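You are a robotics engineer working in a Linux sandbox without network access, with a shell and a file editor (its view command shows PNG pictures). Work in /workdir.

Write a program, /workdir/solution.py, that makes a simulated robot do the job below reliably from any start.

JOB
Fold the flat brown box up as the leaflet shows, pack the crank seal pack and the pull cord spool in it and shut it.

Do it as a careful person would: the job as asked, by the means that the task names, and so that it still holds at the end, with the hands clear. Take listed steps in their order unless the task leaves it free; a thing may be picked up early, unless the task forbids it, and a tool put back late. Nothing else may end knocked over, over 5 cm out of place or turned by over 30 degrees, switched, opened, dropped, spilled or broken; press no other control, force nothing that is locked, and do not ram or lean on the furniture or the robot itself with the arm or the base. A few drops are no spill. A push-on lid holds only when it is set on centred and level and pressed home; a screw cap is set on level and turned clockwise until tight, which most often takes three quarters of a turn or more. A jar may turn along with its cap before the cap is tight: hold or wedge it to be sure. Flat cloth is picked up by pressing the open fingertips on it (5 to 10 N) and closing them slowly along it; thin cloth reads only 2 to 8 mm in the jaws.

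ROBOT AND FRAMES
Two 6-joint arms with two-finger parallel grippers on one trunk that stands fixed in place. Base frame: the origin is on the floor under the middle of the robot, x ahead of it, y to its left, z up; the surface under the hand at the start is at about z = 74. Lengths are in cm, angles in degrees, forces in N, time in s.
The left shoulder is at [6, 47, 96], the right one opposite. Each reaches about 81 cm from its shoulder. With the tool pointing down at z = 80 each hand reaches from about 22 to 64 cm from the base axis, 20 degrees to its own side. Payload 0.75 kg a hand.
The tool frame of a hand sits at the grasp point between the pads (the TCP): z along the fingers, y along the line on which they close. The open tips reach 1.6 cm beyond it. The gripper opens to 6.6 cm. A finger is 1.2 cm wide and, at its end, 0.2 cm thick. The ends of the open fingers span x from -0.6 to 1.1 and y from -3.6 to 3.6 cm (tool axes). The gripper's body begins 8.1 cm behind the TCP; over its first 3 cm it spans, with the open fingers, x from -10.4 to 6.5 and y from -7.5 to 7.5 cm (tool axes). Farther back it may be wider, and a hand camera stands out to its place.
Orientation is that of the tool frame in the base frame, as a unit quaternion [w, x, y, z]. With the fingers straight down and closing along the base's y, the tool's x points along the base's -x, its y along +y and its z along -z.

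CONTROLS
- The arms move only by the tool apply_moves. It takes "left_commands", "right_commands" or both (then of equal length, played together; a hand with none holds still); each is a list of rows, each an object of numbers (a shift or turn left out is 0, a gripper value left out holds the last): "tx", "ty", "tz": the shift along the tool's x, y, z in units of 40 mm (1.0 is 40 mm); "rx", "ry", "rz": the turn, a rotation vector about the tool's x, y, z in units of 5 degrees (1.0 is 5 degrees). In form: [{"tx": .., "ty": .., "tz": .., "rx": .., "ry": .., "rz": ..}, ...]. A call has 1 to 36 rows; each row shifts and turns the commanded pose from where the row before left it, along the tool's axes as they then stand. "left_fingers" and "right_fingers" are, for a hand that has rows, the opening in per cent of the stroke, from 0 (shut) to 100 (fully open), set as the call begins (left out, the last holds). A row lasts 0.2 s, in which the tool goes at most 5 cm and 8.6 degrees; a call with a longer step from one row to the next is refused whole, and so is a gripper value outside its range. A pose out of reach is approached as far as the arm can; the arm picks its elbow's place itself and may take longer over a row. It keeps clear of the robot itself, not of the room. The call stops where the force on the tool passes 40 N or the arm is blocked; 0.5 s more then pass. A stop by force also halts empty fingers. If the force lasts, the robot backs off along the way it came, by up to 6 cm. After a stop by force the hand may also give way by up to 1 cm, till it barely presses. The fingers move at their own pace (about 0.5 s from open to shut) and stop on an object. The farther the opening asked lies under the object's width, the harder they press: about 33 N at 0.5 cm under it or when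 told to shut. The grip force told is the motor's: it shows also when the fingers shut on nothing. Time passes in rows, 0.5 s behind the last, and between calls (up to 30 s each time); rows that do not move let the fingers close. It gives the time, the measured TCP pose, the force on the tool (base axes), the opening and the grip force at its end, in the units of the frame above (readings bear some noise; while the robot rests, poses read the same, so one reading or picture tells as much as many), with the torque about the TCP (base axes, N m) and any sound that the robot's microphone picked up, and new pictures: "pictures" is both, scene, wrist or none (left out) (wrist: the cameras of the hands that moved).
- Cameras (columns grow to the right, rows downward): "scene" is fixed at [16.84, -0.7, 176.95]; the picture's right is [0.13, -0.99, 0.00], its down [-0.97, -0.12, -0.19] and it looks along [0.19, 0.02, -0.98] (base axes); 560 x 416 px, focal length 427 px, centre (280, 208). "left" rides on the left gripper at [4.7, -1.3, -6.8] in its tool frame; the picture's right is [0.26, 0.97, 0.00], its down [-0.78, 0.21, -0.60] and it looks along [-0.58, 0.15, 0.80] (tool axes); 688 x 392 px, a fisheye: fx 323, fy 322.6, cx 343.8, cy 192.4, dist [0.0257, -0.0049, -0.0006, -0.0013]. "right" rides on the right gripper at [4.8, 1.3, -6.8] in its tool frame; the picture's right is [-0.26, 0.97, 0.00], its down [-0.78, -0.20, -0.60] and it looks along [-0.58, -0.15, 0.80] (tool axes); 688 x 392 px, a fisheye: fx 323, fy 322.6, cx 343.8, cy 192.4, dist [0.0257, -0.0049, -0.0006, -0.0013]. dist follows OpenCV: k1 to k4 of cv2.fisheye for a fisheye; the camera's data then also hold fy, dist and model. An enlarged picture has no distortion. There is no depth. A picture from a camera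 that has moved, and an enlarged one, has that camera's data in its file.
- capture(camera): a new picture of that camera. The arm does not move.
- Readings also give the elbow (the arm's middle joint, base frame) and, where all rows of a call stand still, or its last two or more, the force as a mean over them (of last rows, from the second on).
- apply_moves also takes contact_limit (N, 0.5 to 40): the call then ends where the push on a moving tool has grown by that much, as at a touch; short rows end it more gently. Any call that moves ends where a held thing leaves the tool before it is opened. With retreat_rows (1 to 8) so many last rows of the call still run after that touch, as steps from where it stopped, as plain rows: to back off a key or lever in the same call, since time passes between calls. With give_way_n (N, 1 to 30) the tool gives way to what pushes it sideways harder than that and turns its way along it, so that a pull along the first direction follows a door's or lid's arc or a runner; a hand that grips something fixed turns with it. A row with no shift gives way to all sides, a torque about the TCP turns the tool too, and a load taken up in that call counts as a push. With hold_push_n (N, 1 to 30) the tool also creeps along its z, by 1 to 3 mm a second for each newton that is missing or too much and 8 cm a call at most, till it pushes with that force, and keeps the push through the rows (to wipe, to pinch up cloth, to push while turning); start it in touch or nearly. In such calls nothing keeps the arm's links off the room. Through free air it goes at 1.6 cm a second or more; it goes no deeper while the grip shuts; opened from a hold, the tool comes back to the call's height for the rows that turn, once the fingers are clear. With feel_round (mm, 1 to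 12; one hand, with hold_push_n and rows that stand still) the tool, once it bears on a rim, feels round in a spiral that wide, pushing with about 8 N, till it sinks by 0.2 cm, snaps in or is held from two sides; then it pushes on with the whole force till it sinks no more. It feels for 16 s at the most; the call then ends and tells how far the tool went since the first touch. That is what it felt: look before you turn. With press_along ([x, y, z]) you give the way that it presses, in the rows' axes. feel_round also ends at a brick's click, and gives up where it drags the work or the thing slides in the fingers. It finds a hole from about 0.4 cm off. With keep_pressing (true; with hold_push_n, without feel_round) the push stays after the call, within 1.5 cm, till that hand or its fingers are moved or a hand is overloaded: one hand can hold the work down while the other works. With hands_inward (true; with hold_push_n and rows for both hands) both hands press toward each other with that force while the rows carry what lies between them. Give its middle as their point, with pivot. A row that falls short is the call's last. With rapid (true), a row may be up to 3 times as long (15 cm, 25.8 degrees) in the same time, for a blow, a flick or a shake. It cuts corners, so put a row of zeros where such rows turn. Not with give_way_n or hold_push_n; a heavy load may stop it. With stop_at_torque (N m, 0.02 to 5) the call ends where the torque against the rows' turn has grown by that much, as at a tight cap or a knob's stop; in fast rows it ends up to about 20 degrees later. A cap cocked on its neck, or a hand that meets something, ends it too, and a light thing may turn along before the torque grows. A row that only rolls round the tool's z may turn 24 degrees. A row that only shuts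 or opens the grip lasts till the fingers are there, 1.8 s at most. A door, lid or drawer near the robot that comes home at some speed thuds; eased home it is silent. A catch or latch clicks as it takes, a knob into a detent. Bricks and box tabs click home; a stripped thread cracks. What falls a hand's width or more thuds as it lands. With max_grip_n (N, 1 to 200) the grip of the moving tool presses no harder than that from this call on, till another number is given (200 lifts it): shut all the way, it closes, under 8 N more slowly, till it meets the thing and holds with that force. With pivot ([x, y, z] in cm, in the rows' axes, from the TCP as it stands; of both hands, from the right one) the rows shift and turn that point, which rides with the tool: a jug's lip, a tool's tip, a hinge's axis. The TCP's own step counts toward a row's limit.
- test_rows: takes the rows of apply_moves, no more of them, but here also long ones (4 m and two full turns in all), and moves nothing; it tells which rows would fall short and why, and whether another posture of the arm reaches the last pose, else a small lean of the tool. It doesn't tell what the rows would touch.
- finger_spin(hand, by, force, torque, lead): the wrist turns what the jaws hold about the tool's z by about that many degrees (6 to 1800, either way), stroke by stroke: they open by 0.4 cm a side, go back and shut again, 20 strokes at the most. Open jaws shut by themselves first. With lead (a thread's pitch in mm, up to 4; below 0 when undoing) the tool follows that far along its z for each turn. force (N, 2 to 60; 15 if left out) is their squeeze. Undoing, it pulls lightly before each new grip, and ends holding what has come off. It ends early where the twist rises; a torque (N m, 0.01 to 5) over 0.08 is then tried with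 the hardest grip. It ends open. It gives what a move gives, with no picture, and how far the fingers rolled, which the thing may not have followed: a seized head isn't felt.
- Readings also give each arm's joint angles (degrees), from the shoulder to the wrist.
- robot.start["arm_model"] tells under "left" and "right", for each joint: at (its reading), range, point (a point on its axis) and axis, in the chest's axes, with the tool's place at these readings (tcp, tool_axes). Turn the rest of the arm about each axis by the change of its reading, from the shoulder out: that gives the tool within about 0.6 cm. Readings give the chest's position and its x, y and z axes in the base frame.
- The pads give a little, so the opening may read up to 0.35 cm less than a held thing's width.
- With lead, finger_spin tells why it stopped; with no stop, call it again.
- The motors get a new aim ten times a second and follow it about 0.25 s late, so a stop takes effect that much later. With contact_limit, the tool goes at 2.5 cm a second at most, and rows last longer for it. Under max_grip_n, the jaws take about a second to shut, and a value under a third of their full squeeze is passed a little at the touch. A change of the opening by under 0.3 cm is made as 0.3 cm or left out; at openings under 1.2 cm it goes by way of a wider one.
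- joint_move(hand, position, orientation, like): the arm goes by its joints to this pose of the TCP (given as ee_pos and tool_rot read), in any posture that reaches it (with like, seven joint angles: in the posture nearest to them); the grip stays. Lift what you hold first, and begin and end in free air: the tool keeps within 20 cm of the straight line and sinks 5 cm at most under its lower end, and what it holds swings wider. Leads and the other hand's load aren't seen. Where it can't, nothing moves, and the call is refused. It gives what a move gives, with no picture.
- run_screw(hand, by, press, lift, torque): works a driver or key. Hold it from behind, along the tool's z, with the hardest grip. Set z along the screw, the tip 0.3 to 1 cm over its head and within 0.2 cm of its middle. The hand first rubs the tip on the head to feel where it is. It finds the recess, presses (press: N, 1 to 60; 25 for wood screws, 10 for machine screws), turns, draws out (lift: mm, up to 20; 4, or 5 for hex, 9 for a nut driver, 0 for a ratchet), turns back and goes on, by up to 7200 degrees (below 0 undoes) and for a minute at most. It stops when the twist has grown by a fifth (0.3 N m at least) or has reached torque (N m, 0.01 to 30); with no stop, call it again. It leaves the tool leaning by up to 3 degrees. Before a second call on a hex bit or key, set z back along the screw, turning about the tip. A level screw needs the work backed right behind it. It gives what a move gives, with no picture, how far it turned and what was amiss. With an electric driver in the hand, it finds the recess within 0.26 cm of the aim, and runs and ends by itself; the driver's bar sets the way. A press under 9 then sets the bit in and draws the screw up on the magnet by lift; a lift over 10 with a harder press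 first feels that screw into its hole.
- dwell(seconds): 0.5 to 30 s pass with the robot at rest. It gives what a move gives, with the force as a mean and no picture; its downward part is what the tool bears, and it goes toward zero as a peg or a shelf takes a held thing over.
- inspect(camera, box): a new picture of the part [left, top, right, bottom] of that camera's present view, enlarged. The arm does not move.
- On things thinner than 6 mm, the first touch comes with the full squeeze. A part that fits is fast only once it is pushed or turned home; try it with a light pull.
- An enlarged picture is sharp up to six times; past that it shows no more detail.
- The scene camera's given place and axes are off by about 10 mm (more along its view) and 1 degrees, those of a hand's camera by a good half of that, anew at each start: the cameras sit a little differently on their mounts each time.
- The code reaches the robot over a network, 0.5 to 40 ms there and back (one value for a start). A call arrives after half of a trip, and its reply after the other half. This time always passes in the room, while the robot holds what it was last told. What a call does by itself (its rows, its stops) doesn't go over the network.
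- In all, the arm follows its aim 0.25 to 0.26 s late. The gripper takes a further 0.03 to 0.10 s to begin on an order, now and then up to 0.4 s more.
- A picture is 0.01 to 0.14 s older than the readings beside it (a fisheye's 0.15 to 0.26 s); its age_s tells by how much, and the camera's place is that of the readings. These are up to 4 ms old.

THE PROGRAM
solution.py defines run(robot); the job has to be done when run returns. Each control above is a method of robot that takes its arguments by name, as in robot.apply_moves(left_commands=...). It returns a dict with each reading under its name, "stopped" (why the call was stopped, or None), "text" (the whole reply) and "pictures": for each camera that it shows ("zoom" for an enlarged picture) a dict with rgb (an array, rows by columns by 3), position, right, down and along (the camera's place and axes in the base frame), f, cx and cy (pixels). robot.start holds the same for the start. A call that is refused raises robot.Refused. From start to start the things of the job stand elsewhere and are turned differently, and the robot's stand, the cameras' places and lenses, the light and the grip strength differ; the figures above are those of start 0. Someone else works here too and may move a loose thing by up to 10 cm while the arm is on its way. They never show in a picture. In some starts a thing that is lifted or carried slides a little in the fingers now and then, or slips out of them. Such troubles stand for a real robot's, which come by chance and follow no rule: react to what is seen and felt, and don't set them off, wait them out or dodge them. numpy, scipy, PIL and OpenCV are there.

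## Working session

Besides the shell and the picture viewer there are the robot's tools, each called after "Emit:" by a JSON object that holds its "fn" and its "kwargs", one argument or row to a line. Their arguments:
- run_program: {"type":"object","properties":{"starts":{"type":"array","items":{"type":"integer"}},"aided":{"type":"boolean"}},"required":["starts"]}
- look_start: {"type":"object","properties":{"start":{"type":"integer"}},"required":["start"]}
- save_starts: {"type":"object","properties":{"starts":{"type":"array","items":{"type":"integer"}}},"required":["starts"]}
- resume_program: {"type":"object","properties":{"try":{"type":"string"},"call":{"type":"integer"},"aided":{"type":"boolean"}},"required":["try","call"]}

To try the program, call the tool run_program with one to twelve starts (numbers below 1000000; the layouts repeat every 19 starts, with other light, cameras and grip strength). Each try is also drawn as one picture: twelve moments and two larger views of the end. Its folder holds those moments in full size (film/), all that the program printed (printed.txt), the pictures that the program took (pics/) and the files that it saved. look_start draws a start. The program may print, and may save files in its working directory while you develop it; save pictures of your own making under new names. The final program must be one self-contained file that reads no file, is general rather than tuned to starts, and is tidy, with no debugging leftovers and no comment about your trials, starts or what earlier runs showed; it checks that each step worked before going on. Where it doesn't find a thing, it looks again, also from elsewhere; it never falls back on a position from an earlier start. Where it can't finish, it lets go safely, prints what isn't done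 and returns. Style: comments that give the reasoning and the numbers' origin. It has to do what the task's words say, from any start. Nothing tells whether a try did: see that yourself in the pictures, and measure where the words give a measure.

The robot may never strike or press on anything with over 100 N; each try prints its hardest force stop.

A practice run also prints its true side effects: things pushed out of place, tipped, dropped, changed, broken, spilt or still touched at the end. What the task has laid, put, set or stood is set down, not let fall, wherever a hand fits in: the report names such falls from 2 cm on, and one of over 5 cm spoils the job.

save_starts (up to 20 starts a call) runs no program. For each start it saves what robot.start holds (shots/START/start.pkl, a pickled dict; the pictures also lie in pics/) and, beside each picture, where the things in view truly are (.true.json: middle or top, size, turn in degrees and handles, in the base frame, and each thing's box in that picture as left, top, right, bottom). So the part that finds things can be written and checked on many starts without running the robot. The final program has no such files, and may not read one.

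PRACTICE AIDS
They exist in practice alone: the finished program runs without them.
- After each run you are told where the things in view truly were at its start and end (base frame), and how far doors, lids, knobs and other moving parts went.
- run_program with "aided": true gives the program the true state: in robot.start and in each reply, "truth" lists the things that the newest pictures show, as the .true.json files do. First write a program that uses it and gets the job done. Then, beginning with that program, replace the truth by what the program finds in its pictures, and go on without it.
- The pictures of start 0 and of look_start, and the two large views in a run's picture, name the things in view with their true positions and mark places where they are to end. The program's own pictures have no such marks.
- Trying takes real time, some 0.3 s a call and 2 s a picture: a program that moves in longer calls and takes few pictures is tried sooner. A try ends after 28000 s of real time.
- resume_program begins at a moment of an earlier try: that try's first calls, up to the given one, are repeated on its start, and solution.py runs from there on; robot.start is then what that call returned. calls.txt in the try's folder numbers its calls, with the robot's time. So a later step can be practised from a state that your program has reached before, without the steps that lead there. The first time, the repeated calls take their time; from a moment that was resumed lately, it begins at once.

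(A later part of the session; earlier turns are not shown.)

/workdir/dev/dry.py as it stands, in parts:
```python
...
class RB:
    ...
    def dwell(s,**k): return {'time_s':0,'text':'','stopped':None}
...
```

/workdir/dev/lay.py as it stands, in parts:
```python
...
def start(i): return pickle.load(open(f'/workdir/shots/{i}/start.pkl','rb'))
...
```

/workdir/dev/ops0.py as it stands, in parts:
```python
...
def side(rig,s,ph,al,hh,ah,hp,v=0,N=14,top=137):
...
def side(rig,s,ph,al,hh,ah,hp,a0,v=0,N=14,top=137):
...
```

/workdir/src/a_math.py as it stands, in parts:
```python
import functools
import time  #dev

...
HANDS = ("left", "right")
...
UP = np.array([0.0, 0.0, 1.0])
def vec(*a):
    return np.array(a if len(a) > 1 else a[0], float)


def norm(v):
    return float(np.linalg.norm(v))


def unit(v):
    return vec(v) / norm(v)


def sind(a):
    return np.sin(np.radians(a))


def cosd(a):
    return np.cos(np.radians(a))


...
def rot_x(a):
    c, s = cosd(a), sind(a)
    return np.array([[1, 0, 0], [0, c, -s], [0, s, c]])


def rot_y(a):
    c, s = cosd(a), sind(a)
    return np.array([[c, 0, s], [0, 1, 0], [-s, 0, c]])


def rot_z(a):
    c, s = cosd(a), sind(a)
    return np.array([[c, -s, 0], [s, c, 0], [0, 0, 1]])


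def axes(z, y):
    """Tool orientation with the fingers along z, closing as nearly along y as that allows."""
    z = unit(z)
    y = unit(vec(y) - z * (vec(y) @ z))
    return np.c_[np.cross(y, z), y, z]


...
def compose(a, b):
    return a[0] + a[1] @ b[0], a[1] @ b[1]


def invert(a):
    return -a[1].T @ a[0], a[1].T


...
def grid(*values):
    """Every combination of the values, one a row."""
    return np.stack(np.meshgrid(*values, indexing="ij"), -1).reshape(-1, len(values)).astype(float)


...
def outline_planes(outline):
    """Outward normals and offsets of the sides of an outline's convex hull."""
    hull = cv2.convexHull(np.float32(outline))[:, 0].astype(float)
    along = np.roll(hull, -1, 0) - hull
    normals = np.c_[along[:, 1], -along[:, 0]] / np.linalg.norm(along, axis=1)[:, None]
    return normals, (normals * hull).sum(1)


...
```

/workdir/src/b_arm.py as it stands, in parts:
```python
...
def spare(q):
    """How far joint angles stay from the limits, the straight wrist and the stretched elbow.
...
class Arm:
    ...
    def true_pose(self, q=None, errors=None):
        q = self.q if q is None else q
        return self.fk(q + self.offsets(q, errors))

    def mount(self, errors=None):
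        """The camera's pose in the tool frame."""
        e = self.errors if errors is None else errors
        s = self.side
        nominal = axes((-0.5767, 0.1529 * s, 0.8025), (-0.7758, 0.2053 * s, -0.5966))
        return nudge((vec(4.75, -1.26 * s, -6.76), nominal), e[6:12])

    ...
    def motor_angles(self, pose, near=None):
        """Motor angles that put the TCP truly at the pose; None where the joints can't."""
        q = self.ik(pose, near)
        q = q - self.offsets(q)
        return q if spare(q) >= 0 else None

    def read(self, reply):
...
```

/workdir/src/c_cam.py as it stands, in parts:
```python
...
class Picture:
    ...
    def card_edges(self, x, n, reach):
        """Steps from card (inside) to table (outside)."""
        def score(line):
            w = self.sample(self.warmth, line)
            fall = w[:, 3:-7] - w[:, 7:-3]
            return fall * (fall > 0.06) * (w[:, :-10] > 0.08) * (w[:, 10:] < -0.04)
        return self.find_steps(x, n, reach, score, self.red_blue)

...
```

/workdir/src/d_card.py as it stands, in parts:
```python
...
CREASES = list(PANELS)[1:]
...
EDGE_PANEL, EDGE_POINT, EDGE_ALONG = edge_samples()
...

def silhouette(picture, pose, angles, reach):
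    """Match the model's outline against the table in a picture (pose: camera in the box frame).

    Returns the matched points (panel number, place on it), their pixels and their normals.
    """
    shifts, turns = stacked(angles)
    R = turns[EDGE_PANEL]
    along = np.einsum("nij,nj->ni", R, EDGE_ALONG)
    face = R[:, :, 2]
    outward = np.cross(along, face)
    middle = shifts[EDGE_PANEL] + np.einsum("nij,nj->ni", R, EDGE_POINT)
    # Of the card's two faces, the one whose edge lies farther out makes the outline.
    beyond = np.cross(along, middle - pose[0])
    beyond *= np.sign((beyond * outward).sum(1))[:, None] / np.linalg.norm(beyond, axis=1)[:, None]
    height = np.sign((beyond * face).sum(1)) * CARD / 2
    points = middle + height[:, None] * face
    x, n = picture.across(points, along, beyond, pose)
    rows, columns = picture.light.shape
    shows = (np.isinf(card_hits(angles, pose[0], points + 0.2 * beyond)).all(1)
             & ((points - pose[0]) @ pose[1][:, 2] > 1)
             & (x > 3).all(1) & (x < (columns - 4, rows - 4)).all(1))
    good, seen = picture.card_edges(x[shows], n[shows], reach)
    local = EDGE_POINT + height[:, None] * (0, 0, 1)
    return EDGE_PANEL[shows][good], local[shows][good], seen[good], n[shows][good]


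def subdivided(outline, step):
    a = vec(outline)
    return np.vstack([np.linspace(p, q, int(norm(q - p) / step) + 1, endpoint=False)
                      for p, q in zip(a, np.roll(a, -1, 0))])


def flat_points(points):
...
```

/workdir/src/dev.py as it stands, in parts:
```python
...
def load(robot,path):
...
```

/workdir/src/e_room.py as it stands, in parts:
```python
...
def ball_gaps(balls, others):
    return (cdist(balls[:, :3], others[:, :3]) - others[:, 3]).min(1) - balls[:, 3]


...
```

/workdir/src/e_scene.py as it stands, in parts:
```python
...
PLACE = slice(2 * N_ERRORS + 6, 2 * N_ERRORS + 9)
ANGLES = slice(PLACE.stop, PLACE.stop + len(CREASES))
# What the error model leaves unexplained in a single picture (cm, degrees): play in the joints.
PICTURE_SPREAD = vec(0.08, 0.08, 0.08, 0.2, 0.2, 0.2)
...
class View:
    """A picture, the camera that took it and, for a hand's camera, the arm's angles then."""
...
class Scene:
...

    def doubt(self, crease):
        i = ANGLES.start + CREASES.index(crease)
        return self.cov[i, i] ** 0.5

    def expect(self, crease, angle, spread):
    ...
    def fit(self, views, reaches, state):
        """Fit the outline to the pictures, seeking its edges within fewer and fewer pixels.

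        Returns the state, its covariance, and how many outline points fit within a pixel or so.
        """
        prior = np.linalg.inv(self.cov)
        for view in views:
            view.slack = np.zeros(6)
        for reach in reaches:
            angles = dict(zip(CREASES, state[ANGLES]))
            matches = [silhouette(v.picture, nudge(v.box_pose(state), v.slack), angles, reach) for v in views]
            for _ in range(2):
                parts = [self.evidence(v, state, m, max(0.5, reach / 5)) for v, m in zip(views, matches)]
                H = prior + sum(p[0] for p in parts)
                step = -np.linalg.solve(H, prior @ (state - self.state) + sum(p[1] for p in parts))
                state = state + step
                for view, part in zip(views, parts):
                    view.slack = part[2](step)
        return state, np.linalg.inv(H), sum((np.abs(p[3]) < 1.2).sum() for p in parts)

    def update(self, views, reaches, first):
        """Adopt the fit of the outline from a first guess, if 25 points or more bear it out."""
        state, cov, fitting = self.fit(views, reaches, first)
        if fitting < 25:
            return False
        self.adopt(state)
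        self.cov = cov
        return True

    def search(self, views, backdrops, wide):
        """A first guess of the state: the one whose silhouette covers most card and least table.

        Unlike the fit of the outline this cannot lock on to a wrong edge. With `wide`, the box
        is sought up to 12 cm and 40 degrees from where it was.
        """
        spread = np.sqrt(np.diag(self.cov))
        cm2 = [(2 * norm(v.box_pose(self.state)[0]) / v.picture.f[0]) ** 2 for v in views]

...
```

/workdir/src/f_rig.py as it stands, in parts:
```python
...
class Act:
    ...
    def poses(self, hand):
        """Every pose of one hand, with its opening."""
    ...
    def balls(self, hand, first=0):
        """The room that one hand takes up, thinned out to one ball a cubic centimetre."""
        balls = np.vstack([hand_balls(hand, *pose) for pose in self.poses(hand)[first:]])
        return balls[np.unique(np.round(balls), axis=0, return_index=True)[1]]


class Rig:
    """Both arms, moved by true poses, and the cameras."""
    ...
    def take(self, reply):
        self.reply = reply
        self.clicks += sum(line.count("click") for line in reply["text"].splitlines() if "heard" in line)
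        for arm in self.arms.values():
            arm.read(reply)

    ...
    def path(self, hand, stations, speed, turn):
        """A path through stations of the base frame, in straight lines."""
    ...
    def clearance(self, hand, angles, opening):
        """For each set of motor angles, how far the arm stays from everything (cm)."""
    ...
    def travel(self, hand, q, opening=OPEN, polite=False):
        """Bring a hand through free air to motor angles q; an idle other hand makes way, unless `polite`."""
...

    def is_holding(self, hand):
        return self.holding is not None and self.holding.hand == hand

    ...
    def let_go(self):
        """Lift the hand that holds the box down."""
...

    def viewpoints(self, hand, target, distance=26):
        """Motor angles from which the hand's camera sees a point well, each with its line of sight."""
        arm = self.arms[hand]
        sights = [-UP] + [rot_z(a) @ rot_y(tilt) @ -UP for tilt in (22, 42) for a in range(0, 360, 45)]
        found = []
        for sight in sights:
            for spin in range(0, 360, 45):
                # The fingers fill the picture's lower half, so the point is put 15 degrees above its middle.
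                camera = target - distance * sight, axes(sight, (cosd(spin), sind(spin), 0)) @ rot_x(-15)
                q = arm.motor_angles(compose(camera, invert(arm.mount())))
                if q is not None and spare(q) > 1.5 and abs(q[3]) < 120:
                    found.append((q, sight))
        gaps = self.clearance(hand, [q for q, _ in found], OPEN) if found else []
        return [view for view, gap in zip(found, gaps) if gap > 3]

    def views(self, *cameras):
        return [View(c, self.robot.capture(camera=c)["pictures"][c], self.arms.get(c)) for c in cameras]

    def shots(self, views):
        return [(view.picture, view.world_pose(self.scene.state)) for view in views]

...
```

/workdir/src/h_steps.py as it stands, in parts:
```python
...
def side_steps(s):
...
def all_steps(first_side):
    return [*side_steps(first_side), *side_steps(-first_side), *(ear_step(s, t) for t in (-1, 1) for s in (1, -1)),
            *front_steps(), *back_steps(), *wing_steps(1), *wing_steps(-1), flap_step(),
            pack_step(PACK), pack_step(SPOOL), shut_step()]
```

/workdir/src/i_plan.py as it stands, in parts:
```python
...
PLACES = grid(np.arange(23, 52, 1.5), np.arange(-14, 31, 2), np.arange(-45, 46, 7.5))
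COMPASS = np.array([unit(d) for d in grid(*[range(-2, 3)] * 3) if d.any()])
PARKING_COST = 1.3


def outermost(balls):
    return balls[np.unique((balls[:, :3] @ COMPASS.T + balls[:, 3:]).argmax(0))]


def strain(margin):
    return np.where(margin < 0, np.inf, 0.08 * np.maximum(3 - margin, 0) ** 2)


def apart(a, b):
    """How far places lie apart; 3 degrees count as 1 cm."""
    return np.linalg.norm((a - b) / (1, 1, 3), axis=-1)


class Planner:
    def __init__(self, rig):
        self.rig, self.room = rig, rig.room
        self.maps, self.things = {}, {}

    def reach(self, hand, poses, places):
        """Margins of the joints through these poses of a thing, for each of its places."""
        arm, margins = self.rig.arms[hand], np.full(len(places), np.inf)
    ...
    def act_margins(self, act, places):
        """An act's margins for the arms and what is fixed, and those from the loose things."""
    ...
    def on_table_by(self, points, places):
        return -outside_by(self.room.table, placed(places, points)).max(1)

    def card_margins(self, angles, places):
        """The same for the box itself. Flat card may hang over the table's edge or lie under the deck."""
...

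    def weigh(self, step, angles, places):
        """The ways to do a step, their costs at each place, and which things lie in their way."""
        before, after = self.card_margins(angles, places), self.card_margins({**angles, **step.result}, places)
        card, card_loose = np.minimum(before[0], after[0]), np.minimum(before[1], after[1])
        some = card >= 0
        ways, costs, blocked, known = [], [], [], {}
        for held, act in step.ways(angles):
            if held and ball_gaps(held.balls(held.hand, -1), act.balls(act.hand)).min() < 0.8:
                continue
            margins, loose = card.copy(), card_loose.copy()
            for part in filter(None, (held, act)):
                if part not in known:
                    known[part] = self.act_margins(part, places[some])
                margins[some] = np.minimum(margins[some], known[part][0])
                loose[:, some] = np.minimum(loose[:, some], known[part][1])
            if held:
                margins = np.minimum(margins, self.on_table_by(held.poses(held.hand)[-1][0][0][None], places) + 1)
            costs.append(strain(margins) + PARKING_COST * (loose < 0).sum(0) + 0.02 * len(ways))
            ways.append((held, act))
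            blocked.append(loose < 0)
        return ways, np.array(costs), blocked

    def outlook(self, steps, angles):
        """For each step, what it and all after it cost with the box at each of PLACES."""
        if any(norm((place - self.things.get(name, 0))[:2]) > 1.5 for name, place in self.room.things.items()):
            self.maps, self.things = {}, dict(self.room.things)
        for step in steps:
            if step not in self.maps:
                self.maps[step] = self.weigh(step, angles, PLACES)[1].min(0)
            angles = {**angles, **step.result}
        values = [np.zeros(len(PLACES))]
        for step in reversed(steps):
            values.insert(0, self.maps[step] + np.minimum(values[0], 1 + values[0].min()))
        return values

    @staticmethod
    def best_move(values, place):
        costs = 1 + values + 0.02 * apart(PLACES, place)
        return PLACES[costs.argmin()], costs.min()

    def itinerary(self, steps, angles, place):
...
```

View /workdir/pics/z.png

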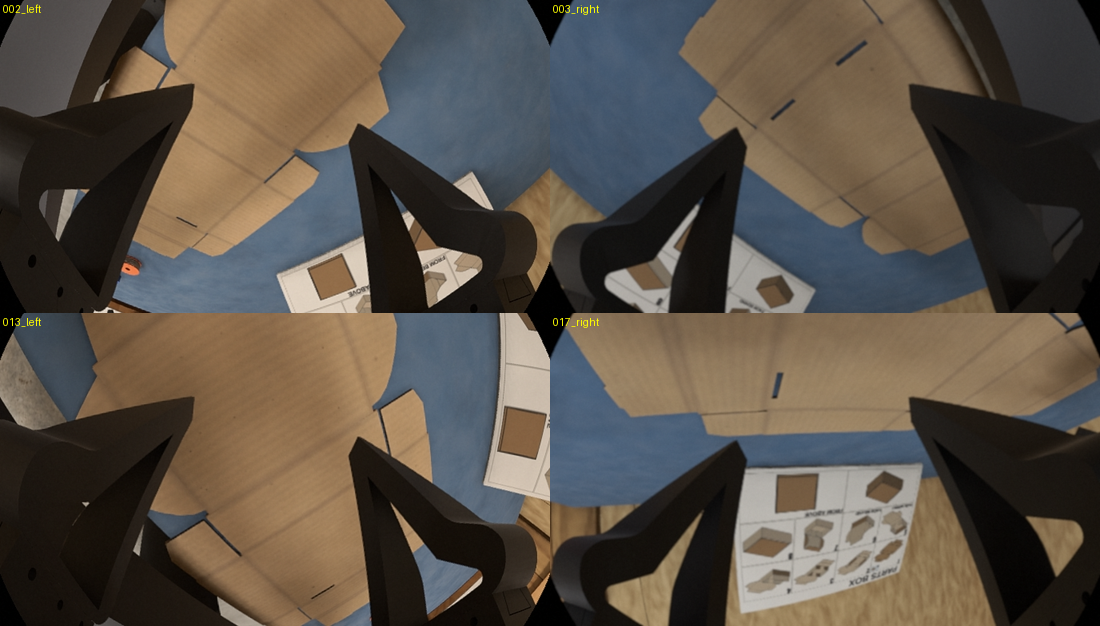

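```bash
cd /workdir && cp -r src old/src6 && python3 - <<'E'
import re
def sub(f,a,b,n=1):
    s=open(f).read(); assert s.count(a)>=1,(f,a); open(f,'w').write(s.replace(a,b) if n==0 else s.replace(a,b,n))
sub('src/a_math.py','import functools\n','import copy\nimport functools\nimport itertools\n')
sub('src/d_card.py','''def silhouette(picture, pose, angles, reach):
    """Match the model's outline against the table in a picture (pose: camera in the box frame).

    Returns the matched points (panel number, place on it), their pixels and their normals.
    """
''','''def silhouette(picture, pose, angles):
    """The box's outline as a camera should see it (pose: the camera in the box frame).

    Returns its points (panel number, place on it), their pixels and their normals.
    """
''')
sub('src/d_card.py','''    good, seen = picture.card_edges(x[shows], n[shows], reach)
    local = EDGE_POINT + height[:, None] * (0, 0, 1)
    return EDGE_PANEL[shows][good], local[shows][good], seen[good], n[shows][good]
''','''    local = EDGE_POINT + height[:, None] * (0, 0, 1)
    return EDGE_PANEL[shows], local[shows], x[shows], n[shows]


def match_silhouette(picture, pose, angles, reach):
    """Those points of the outline that show against the table, with the pixels where they do."""
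    panel, local, x, n = silhouette(picture, pose, angles)
    good, seen = picture.card_edges(x, n, reach)
    return panel[good], local[good], seen[good], n[good]
''')
sub('src/e_scene.py','matches = [silhouette(v.picture','matches = [match_silhouette(v.picture')
s=open('src/e_scene.py').read()
a=s.index('    def update(self, views'); b=s.index('    def search(self')
s=s[:a]+s[b:]
s=s.replace('''    def doubt(self, crease):
        i = ANGLES.start + CREASES.index(crease)
        return self.cov[i, i] ** 0.5
''','''    def doubt(self, crease):
        return self.cov[INDEX[crease], INDEX[crease]] ** 0.5
''').replace('''        i = ANGLES.start + CREASES.index(crease)
        self.state[i], self.cov[i]''','''        i = INDEX[crease]
        self.state[i], self.cov[i]''').replace('''            i = ANGLES.start + CREASES.index(crease)
            self.cov[i, i] += spread ** 2''','''            self.cov[INDEX[crease], INDEX[crease]] += spread ** 2''').replace('''# What the error model''','''INDEX = {crease: ANGLES.start + i for i, crease in enumerate(CREASES)}
# What the error model''')
open('src/e_scene.py','w').write(s)

s=open('src/f_rig.py').read()
a=s.index('    def viewpoints('); b=s.index('    def shots(')
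s=s[:a]+'''    def viewpoints(self, hand, target, distance=26):
        """Motor angles from which the hand's camera sees a point, those from straight above first."""
        arm = self.arms[hand]
        sights = [-UP] + [rot_z(a) @ rot_y(tilt) @ -UP for tilt in (22, 42) for a in range(0, 360, 45)]
        found = []
        for sight, spin in itertools.product(sights, range(0, 360, 45)):
            # The fingers take up the picture's lower part, so the point is put 15 degrees above its middle.
            camera = target - distance * sight, axes(sight, (cosd(spin), sind(spin), 0)) @ rot_x(-15)
            q = arm.motor_angles(compose(camera, invert(arm.mount())))
            if q is not None and spare(q) > 1.5 and abs(q[3]) < 120:
                found.append(q)
        return [q for q, gap in zip(found, self.clearance(hand, found, OPEN) if found else ()) if gap > 3]

    def views(self, *cameras):
        # A picture can be a quarter of a second old, so the arms first come to rest.
        self.take(self.robot.dwell(seconds=0.5))
        return [View(c, self.robot.capture(camera=c)["pictures"][c], self.arms.get(c)) for c in cameras]

'''+s[b:]
s=s.replace('''    def is_holding(self, hand):''','''    def clear_away(self):
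        """Both hands go to their rests, the upper one first."""
        self.let_go()
        for hand in sorted(HANDS, key=lambda h: -self.arms[h].true_pose()[0][2]):
            self.travel(hand, self.arms[hand].rest)

    def is_holding(self, hand):''')
open('src/f_rig.py','w').write(s)

s=open('src/i_plan.py').read()
s=s.replace('''COMPASS = np.array([unit(d) for d in grid(*[range(-2, 3)] * 3) if d.any()])
PARKING_COST = 1.3


def outermost(balls):
    return balls[np.unique((balls[:, :3] @ COMPASS.T + balls[:, 3:]).argmax(0))]
''','''COMPASS = np.array([(cosd(a), sind(a)) for a in range(0, 360, 20)])
PARKING_COST = 1.5


def outermost(balls):
    """Of each layer 2.5 cm thick, the balls that stand out farthest to some side."""
    level = np.round(balls[:, 2] / 2.5)
    layers = [balls[level == z] for z in np.unique(level)]
    return np.vstack([layer[np.unique((layer[:, :2] @ COMPASS.T + layer[:, 3:]).argmax(0))] for layer in layers])
''')
a=s.index('    def weigh(')
s=s[:a]+'''    def weigh(self, step, angles, places):
        """The ways to do a step, the cost of each at each place, and where each loose thing blocks it."""
        before, after = self.card_margins(angles, places), self.card_margins({**angles, **step.result}, places)
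        card, card_loose = np.minimum(before[0], after[0]), np.minimum(before[1], after[1])
        some = card >= 0
        ways, costs, blocked, known = step.ways(angles), [], [], {}
        for held, act in ways:
            margins, loose = card.copy(), card_loose.copy()
            if held and ball_gaps(held.balls(held.hand, -1), act.balls(act.hand)).min() < 0.8:
                margins[:] = -1
            else:
                for part in filter(None, (held, act)):
                    if part not in known:
                        known[part] = self.act_margins(part, places[some])
                    margins[some] = np.minimum(margins[some], known[part][0])
                    loose[:, some] = np.minimum(loose[:, some], known[part][1])
            if held:
                margins = np.minimum(margins, self.on_table_by(held.poses(held.hand)[-1][0][0][None], places) + 1)
            costs.append(strain(margins) + 0.02 * len(costs))
            blocked.append(loose < 0)
        return ways, np.array(costs), dict(zip(self.room.things, np.swapaxes(blocked, 0, 1)))

    @staticmethod
    def without(weighed, gone):
        """The costs of the ways if these things are out of the way."""
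        _, costs, blocked = weighed
        return np.where(np.any([where for name, where in blocked.items() if name not in gone], 0), np.inf, costs)

    def chart(self, steps, angles):
        """Weigh each step at all PLACES, anew whenever a loose thing has moved."""
        if any(apart(place, self.things.get(name, 0), 10) > 1.5 for name, place in self.room.things.items()):
            self.maps, self.things = {}, dict(self.room.things)
        for step in steps:
            if step not in self.maps:
                self.maps[step] = self.weigh(step, angles, PLACES)
            angles = {**angles, **step.result}

    def rule_out(self, step, place):
        self.maps[step][1][:, apart(PLACES, place) < 3] = np.inf

    def itinerary(self, steps, here, place, gone):
        """The cost of all steps and the box's place for each; `here` weighs the first at its present place."""
        values = [np.zeros(len(PLACES))]
        for i in reversed(range(len(steps))):
            packed = [step.name for step in steps[:i + 1]]
            own = self.without(self.maps[steps[i]], [*gone, *packed]).min(0)
            values.insert(0, own + np.minimum(values[0], 1 + values[0].min()))
        places, totals = [], []
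        for now, later in zip(values, values[1:]):
            nearest = apart(PLACES, place).argmin()
            staying = now[nearest]
            if not places:
                staying = self.without(here, [*gone, steps[0].name]).min() + min(later[nearest], 1 + later.min())
            moving = 1 + now + 0.02 * apart(PLACES, place)
            place = PLACES[moving.argmin()] if moving.min() < staying else place
            places.append(place)
            totals.append(min(moving.min(), staying))
        return totals[0], places

    def plan(self, steps, angles, place):
        """The cheapest course: its cost, the box's place for each step, and the things to move aside first."""
        self.chart(steps, angles)
        here, courses = self.weigh(steps[0], angles, place[None]), []
        for count in range(len(self.room.things) + 1):
            for gone in itertools.combinations(self.room.things, count):
                cost, places = self.itinerary(steps, here, place, gone)
                courses.append((cost + PARKING_COST * sum(1 + self.parked.count(name) for name in gone), places, gone))
        return min(courses, key=lambda course: course[0])
'''
s=s.replace('''def apart(a, b):
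    """How far places lie apart; 3 degrees count as 1 cm."""
    return np.linalg.norm((a - b) / (1, 1, 3), axis=-1)''','''def apart(a, b, degrees=3):
    """How far places lie apart, with so many degrees of turn counting as 1 cm."""
    return np.linalg.norm((a - b) / (1, 1, degrees), axis=-1)''').replace('''        self.maps, self.things = {}, {}

    def reach''','''        self.maps, self.things = {}, {}
        self.parked = []    # a thing's name for each time that it was moved aside

    def reach''')
open('src/i_plan.py','w').write(s)
E
cat > dev/t11.py <<'E'
import sys; sys.path.insert(0,'/workdir/src'); sys.path.insert(0,'/workdir/dev')
import dev,lay,pickle
from i_plan import *
L=pickle.load(open('/workdir/dev/layouts0.pkl','rb'))
L[14]['table']=outline_planes(vec((18,-40),(75,-40),(75,60),(18,60)))
class RB: pass
def make(i):
    rb=RB(); rb.start=lay.start(i); rig=Rig(rb); l=L[i]
    rig.room.table,rig.room.leaflet,rig.room.things=l['table'],l['leaflet'],dict(l['things']); rig.scene.state[PLACE]=l['place']; return rig
if __name__=='__main__':
  for i in map(int,sys.argv[1:]):
    rig=make(i); P=Planner(rig); t=time.time(); steps=all_steps(1); A=rig.scene.angles
    alt=side_steps(-1)+side_steps(1)+steps[4:]
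    res=[(P.plan(st,A,rig.scene.place),st) for st in (steps,alt)]
    (total,places,gone),st=min(res,key=lambda r:r[0][0])
    print('==',i,rig.scene.place,'cost',[round(float(r[0][0]),2) for r in res],'t %.1f'%(time.time()-t),'park',gone)
    last=rig.scene.place; out=''; gone=list(gone)
    for s,p in zip(st,places):
        gone.append(s.name); w=P.weigh(s,A,p[None]); c=P.without(w,gone); k=c[:,0].argmin(); A={**A,**s.result}
        if np.any(p!=last): out+='\n   ->%s '%p.tolist()
        out+='%s:%s%d/%.1f '%(''.join(x[:2] for x in s.name.split() if x!='the'),w[0][k][1].hand[0].upper(),k,c[k,0]); last=p
    print('   '+out)
E
(python3 dev/t11.py 1 2 4 > /tmp/a.txt 2>&1 &); python3 dev/t11.py 14 6 17; sleep 5; cat /tmp/a.txt
```

```text
== 14 [26.8 15.3  3. ] cost [6.92, 6.93] t 19.8 park ('crank seal pack',)
   
   ->[32.0, 16.0, 7.5] lifasi:L0/0.0 foupfasi:L0/0.0 
   ->[39.5, -4.0, 22.5] linesi:R2/0.1 foupnesi:R2/0.0 
   ->[36.5, -2.0, 7.5] foinfafrea:R2/0.2 foinnefrea:R2/0.0 foinfabaea:L1/0.3 foinnebaea:L1/0.1 lifrwaed:R0/0.0 stfrwaup:R0/0.0 rofrwaovea:R0/0.0 lilied:L0/0.0 stbawaup:L0/0.0 tuupfawi:L4/0.5 foinfawi:L0/0.1 
   ->[36.5, -4.0, -7.5] tuupnewi:L0/0.0 foinnewi:L0/0.0 foinlifl:L0/0.0 crsepa:R0/0.0 pucosp:R0/0.0 shli:L0/0.0 
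== 6 [ 28.7   2.8 -16. ] cost [7.22, 7.83] t 17.5 park ()
   
   ->[32.0, 8.0, 15.0] lifasi:L0/0.0 foupfasi:L0/0.0 
   ->[39.5, 12.0, 15.0] linesi:R2/0.2 foupnesi:R10/0.4 
   ->[35.0, 0.0, 7.5] foinfafrea:R2/0.3 foinnefrea:R2/0.1 foinfabaea:L1/0.0 foinnebaea:L1/0.4 lifrwaed:R0/0.0 stfrwaup:R0/0.0 rofrwaovea:R0/0.0 lilied:L0/0.0 
   ->[41.0, 0.0, 22.5] stbawaup:L1/0.1 tuupfawi:L4/0.5 foinfawi:L0/0.1 
   ->[35.0, -4.0, -7.5] tuupnewi:L0/0.0 foinnewi:L0/0.0 foinlifl:L0/0.0 crsepa:R0/0.0 pucosp:R0/0.0 shli:L0/0.0 
== 17 [37.  15.9 20. ] cost [5.42, 5.47] t 18.6 park ()
   lifasi:L1/0.1 foupfasi:L1/0.1 linesi:R10/0.6 foupnesi:R10/0.6 foinfafrea:L4/0.4 
   ->[35.0, 12.0, 7.5] foinnefrea:R2/0.4 foinfabaea:L1/0.0 foinnebaea:L1/0.4 lifrwaed:R0/0.0 stfrwaup:R0/0.0 
   ->[36.5, 4.0, 0.0] rofrwaovea:R0/0.0 lilied:L0/0.0 stbawaup:L0/0.0 tuupfawi:L4/0.1 foinfawi:L0/0.0 
   ->[33.5, -2.0, -15.0] tuupnewi:L0/0.0 foinnewi:L0/0.0 foinlifl:L0/0.0 crsepa:R0/0.0 pucosp:R0/0.0 shli:L0/0.0 
```

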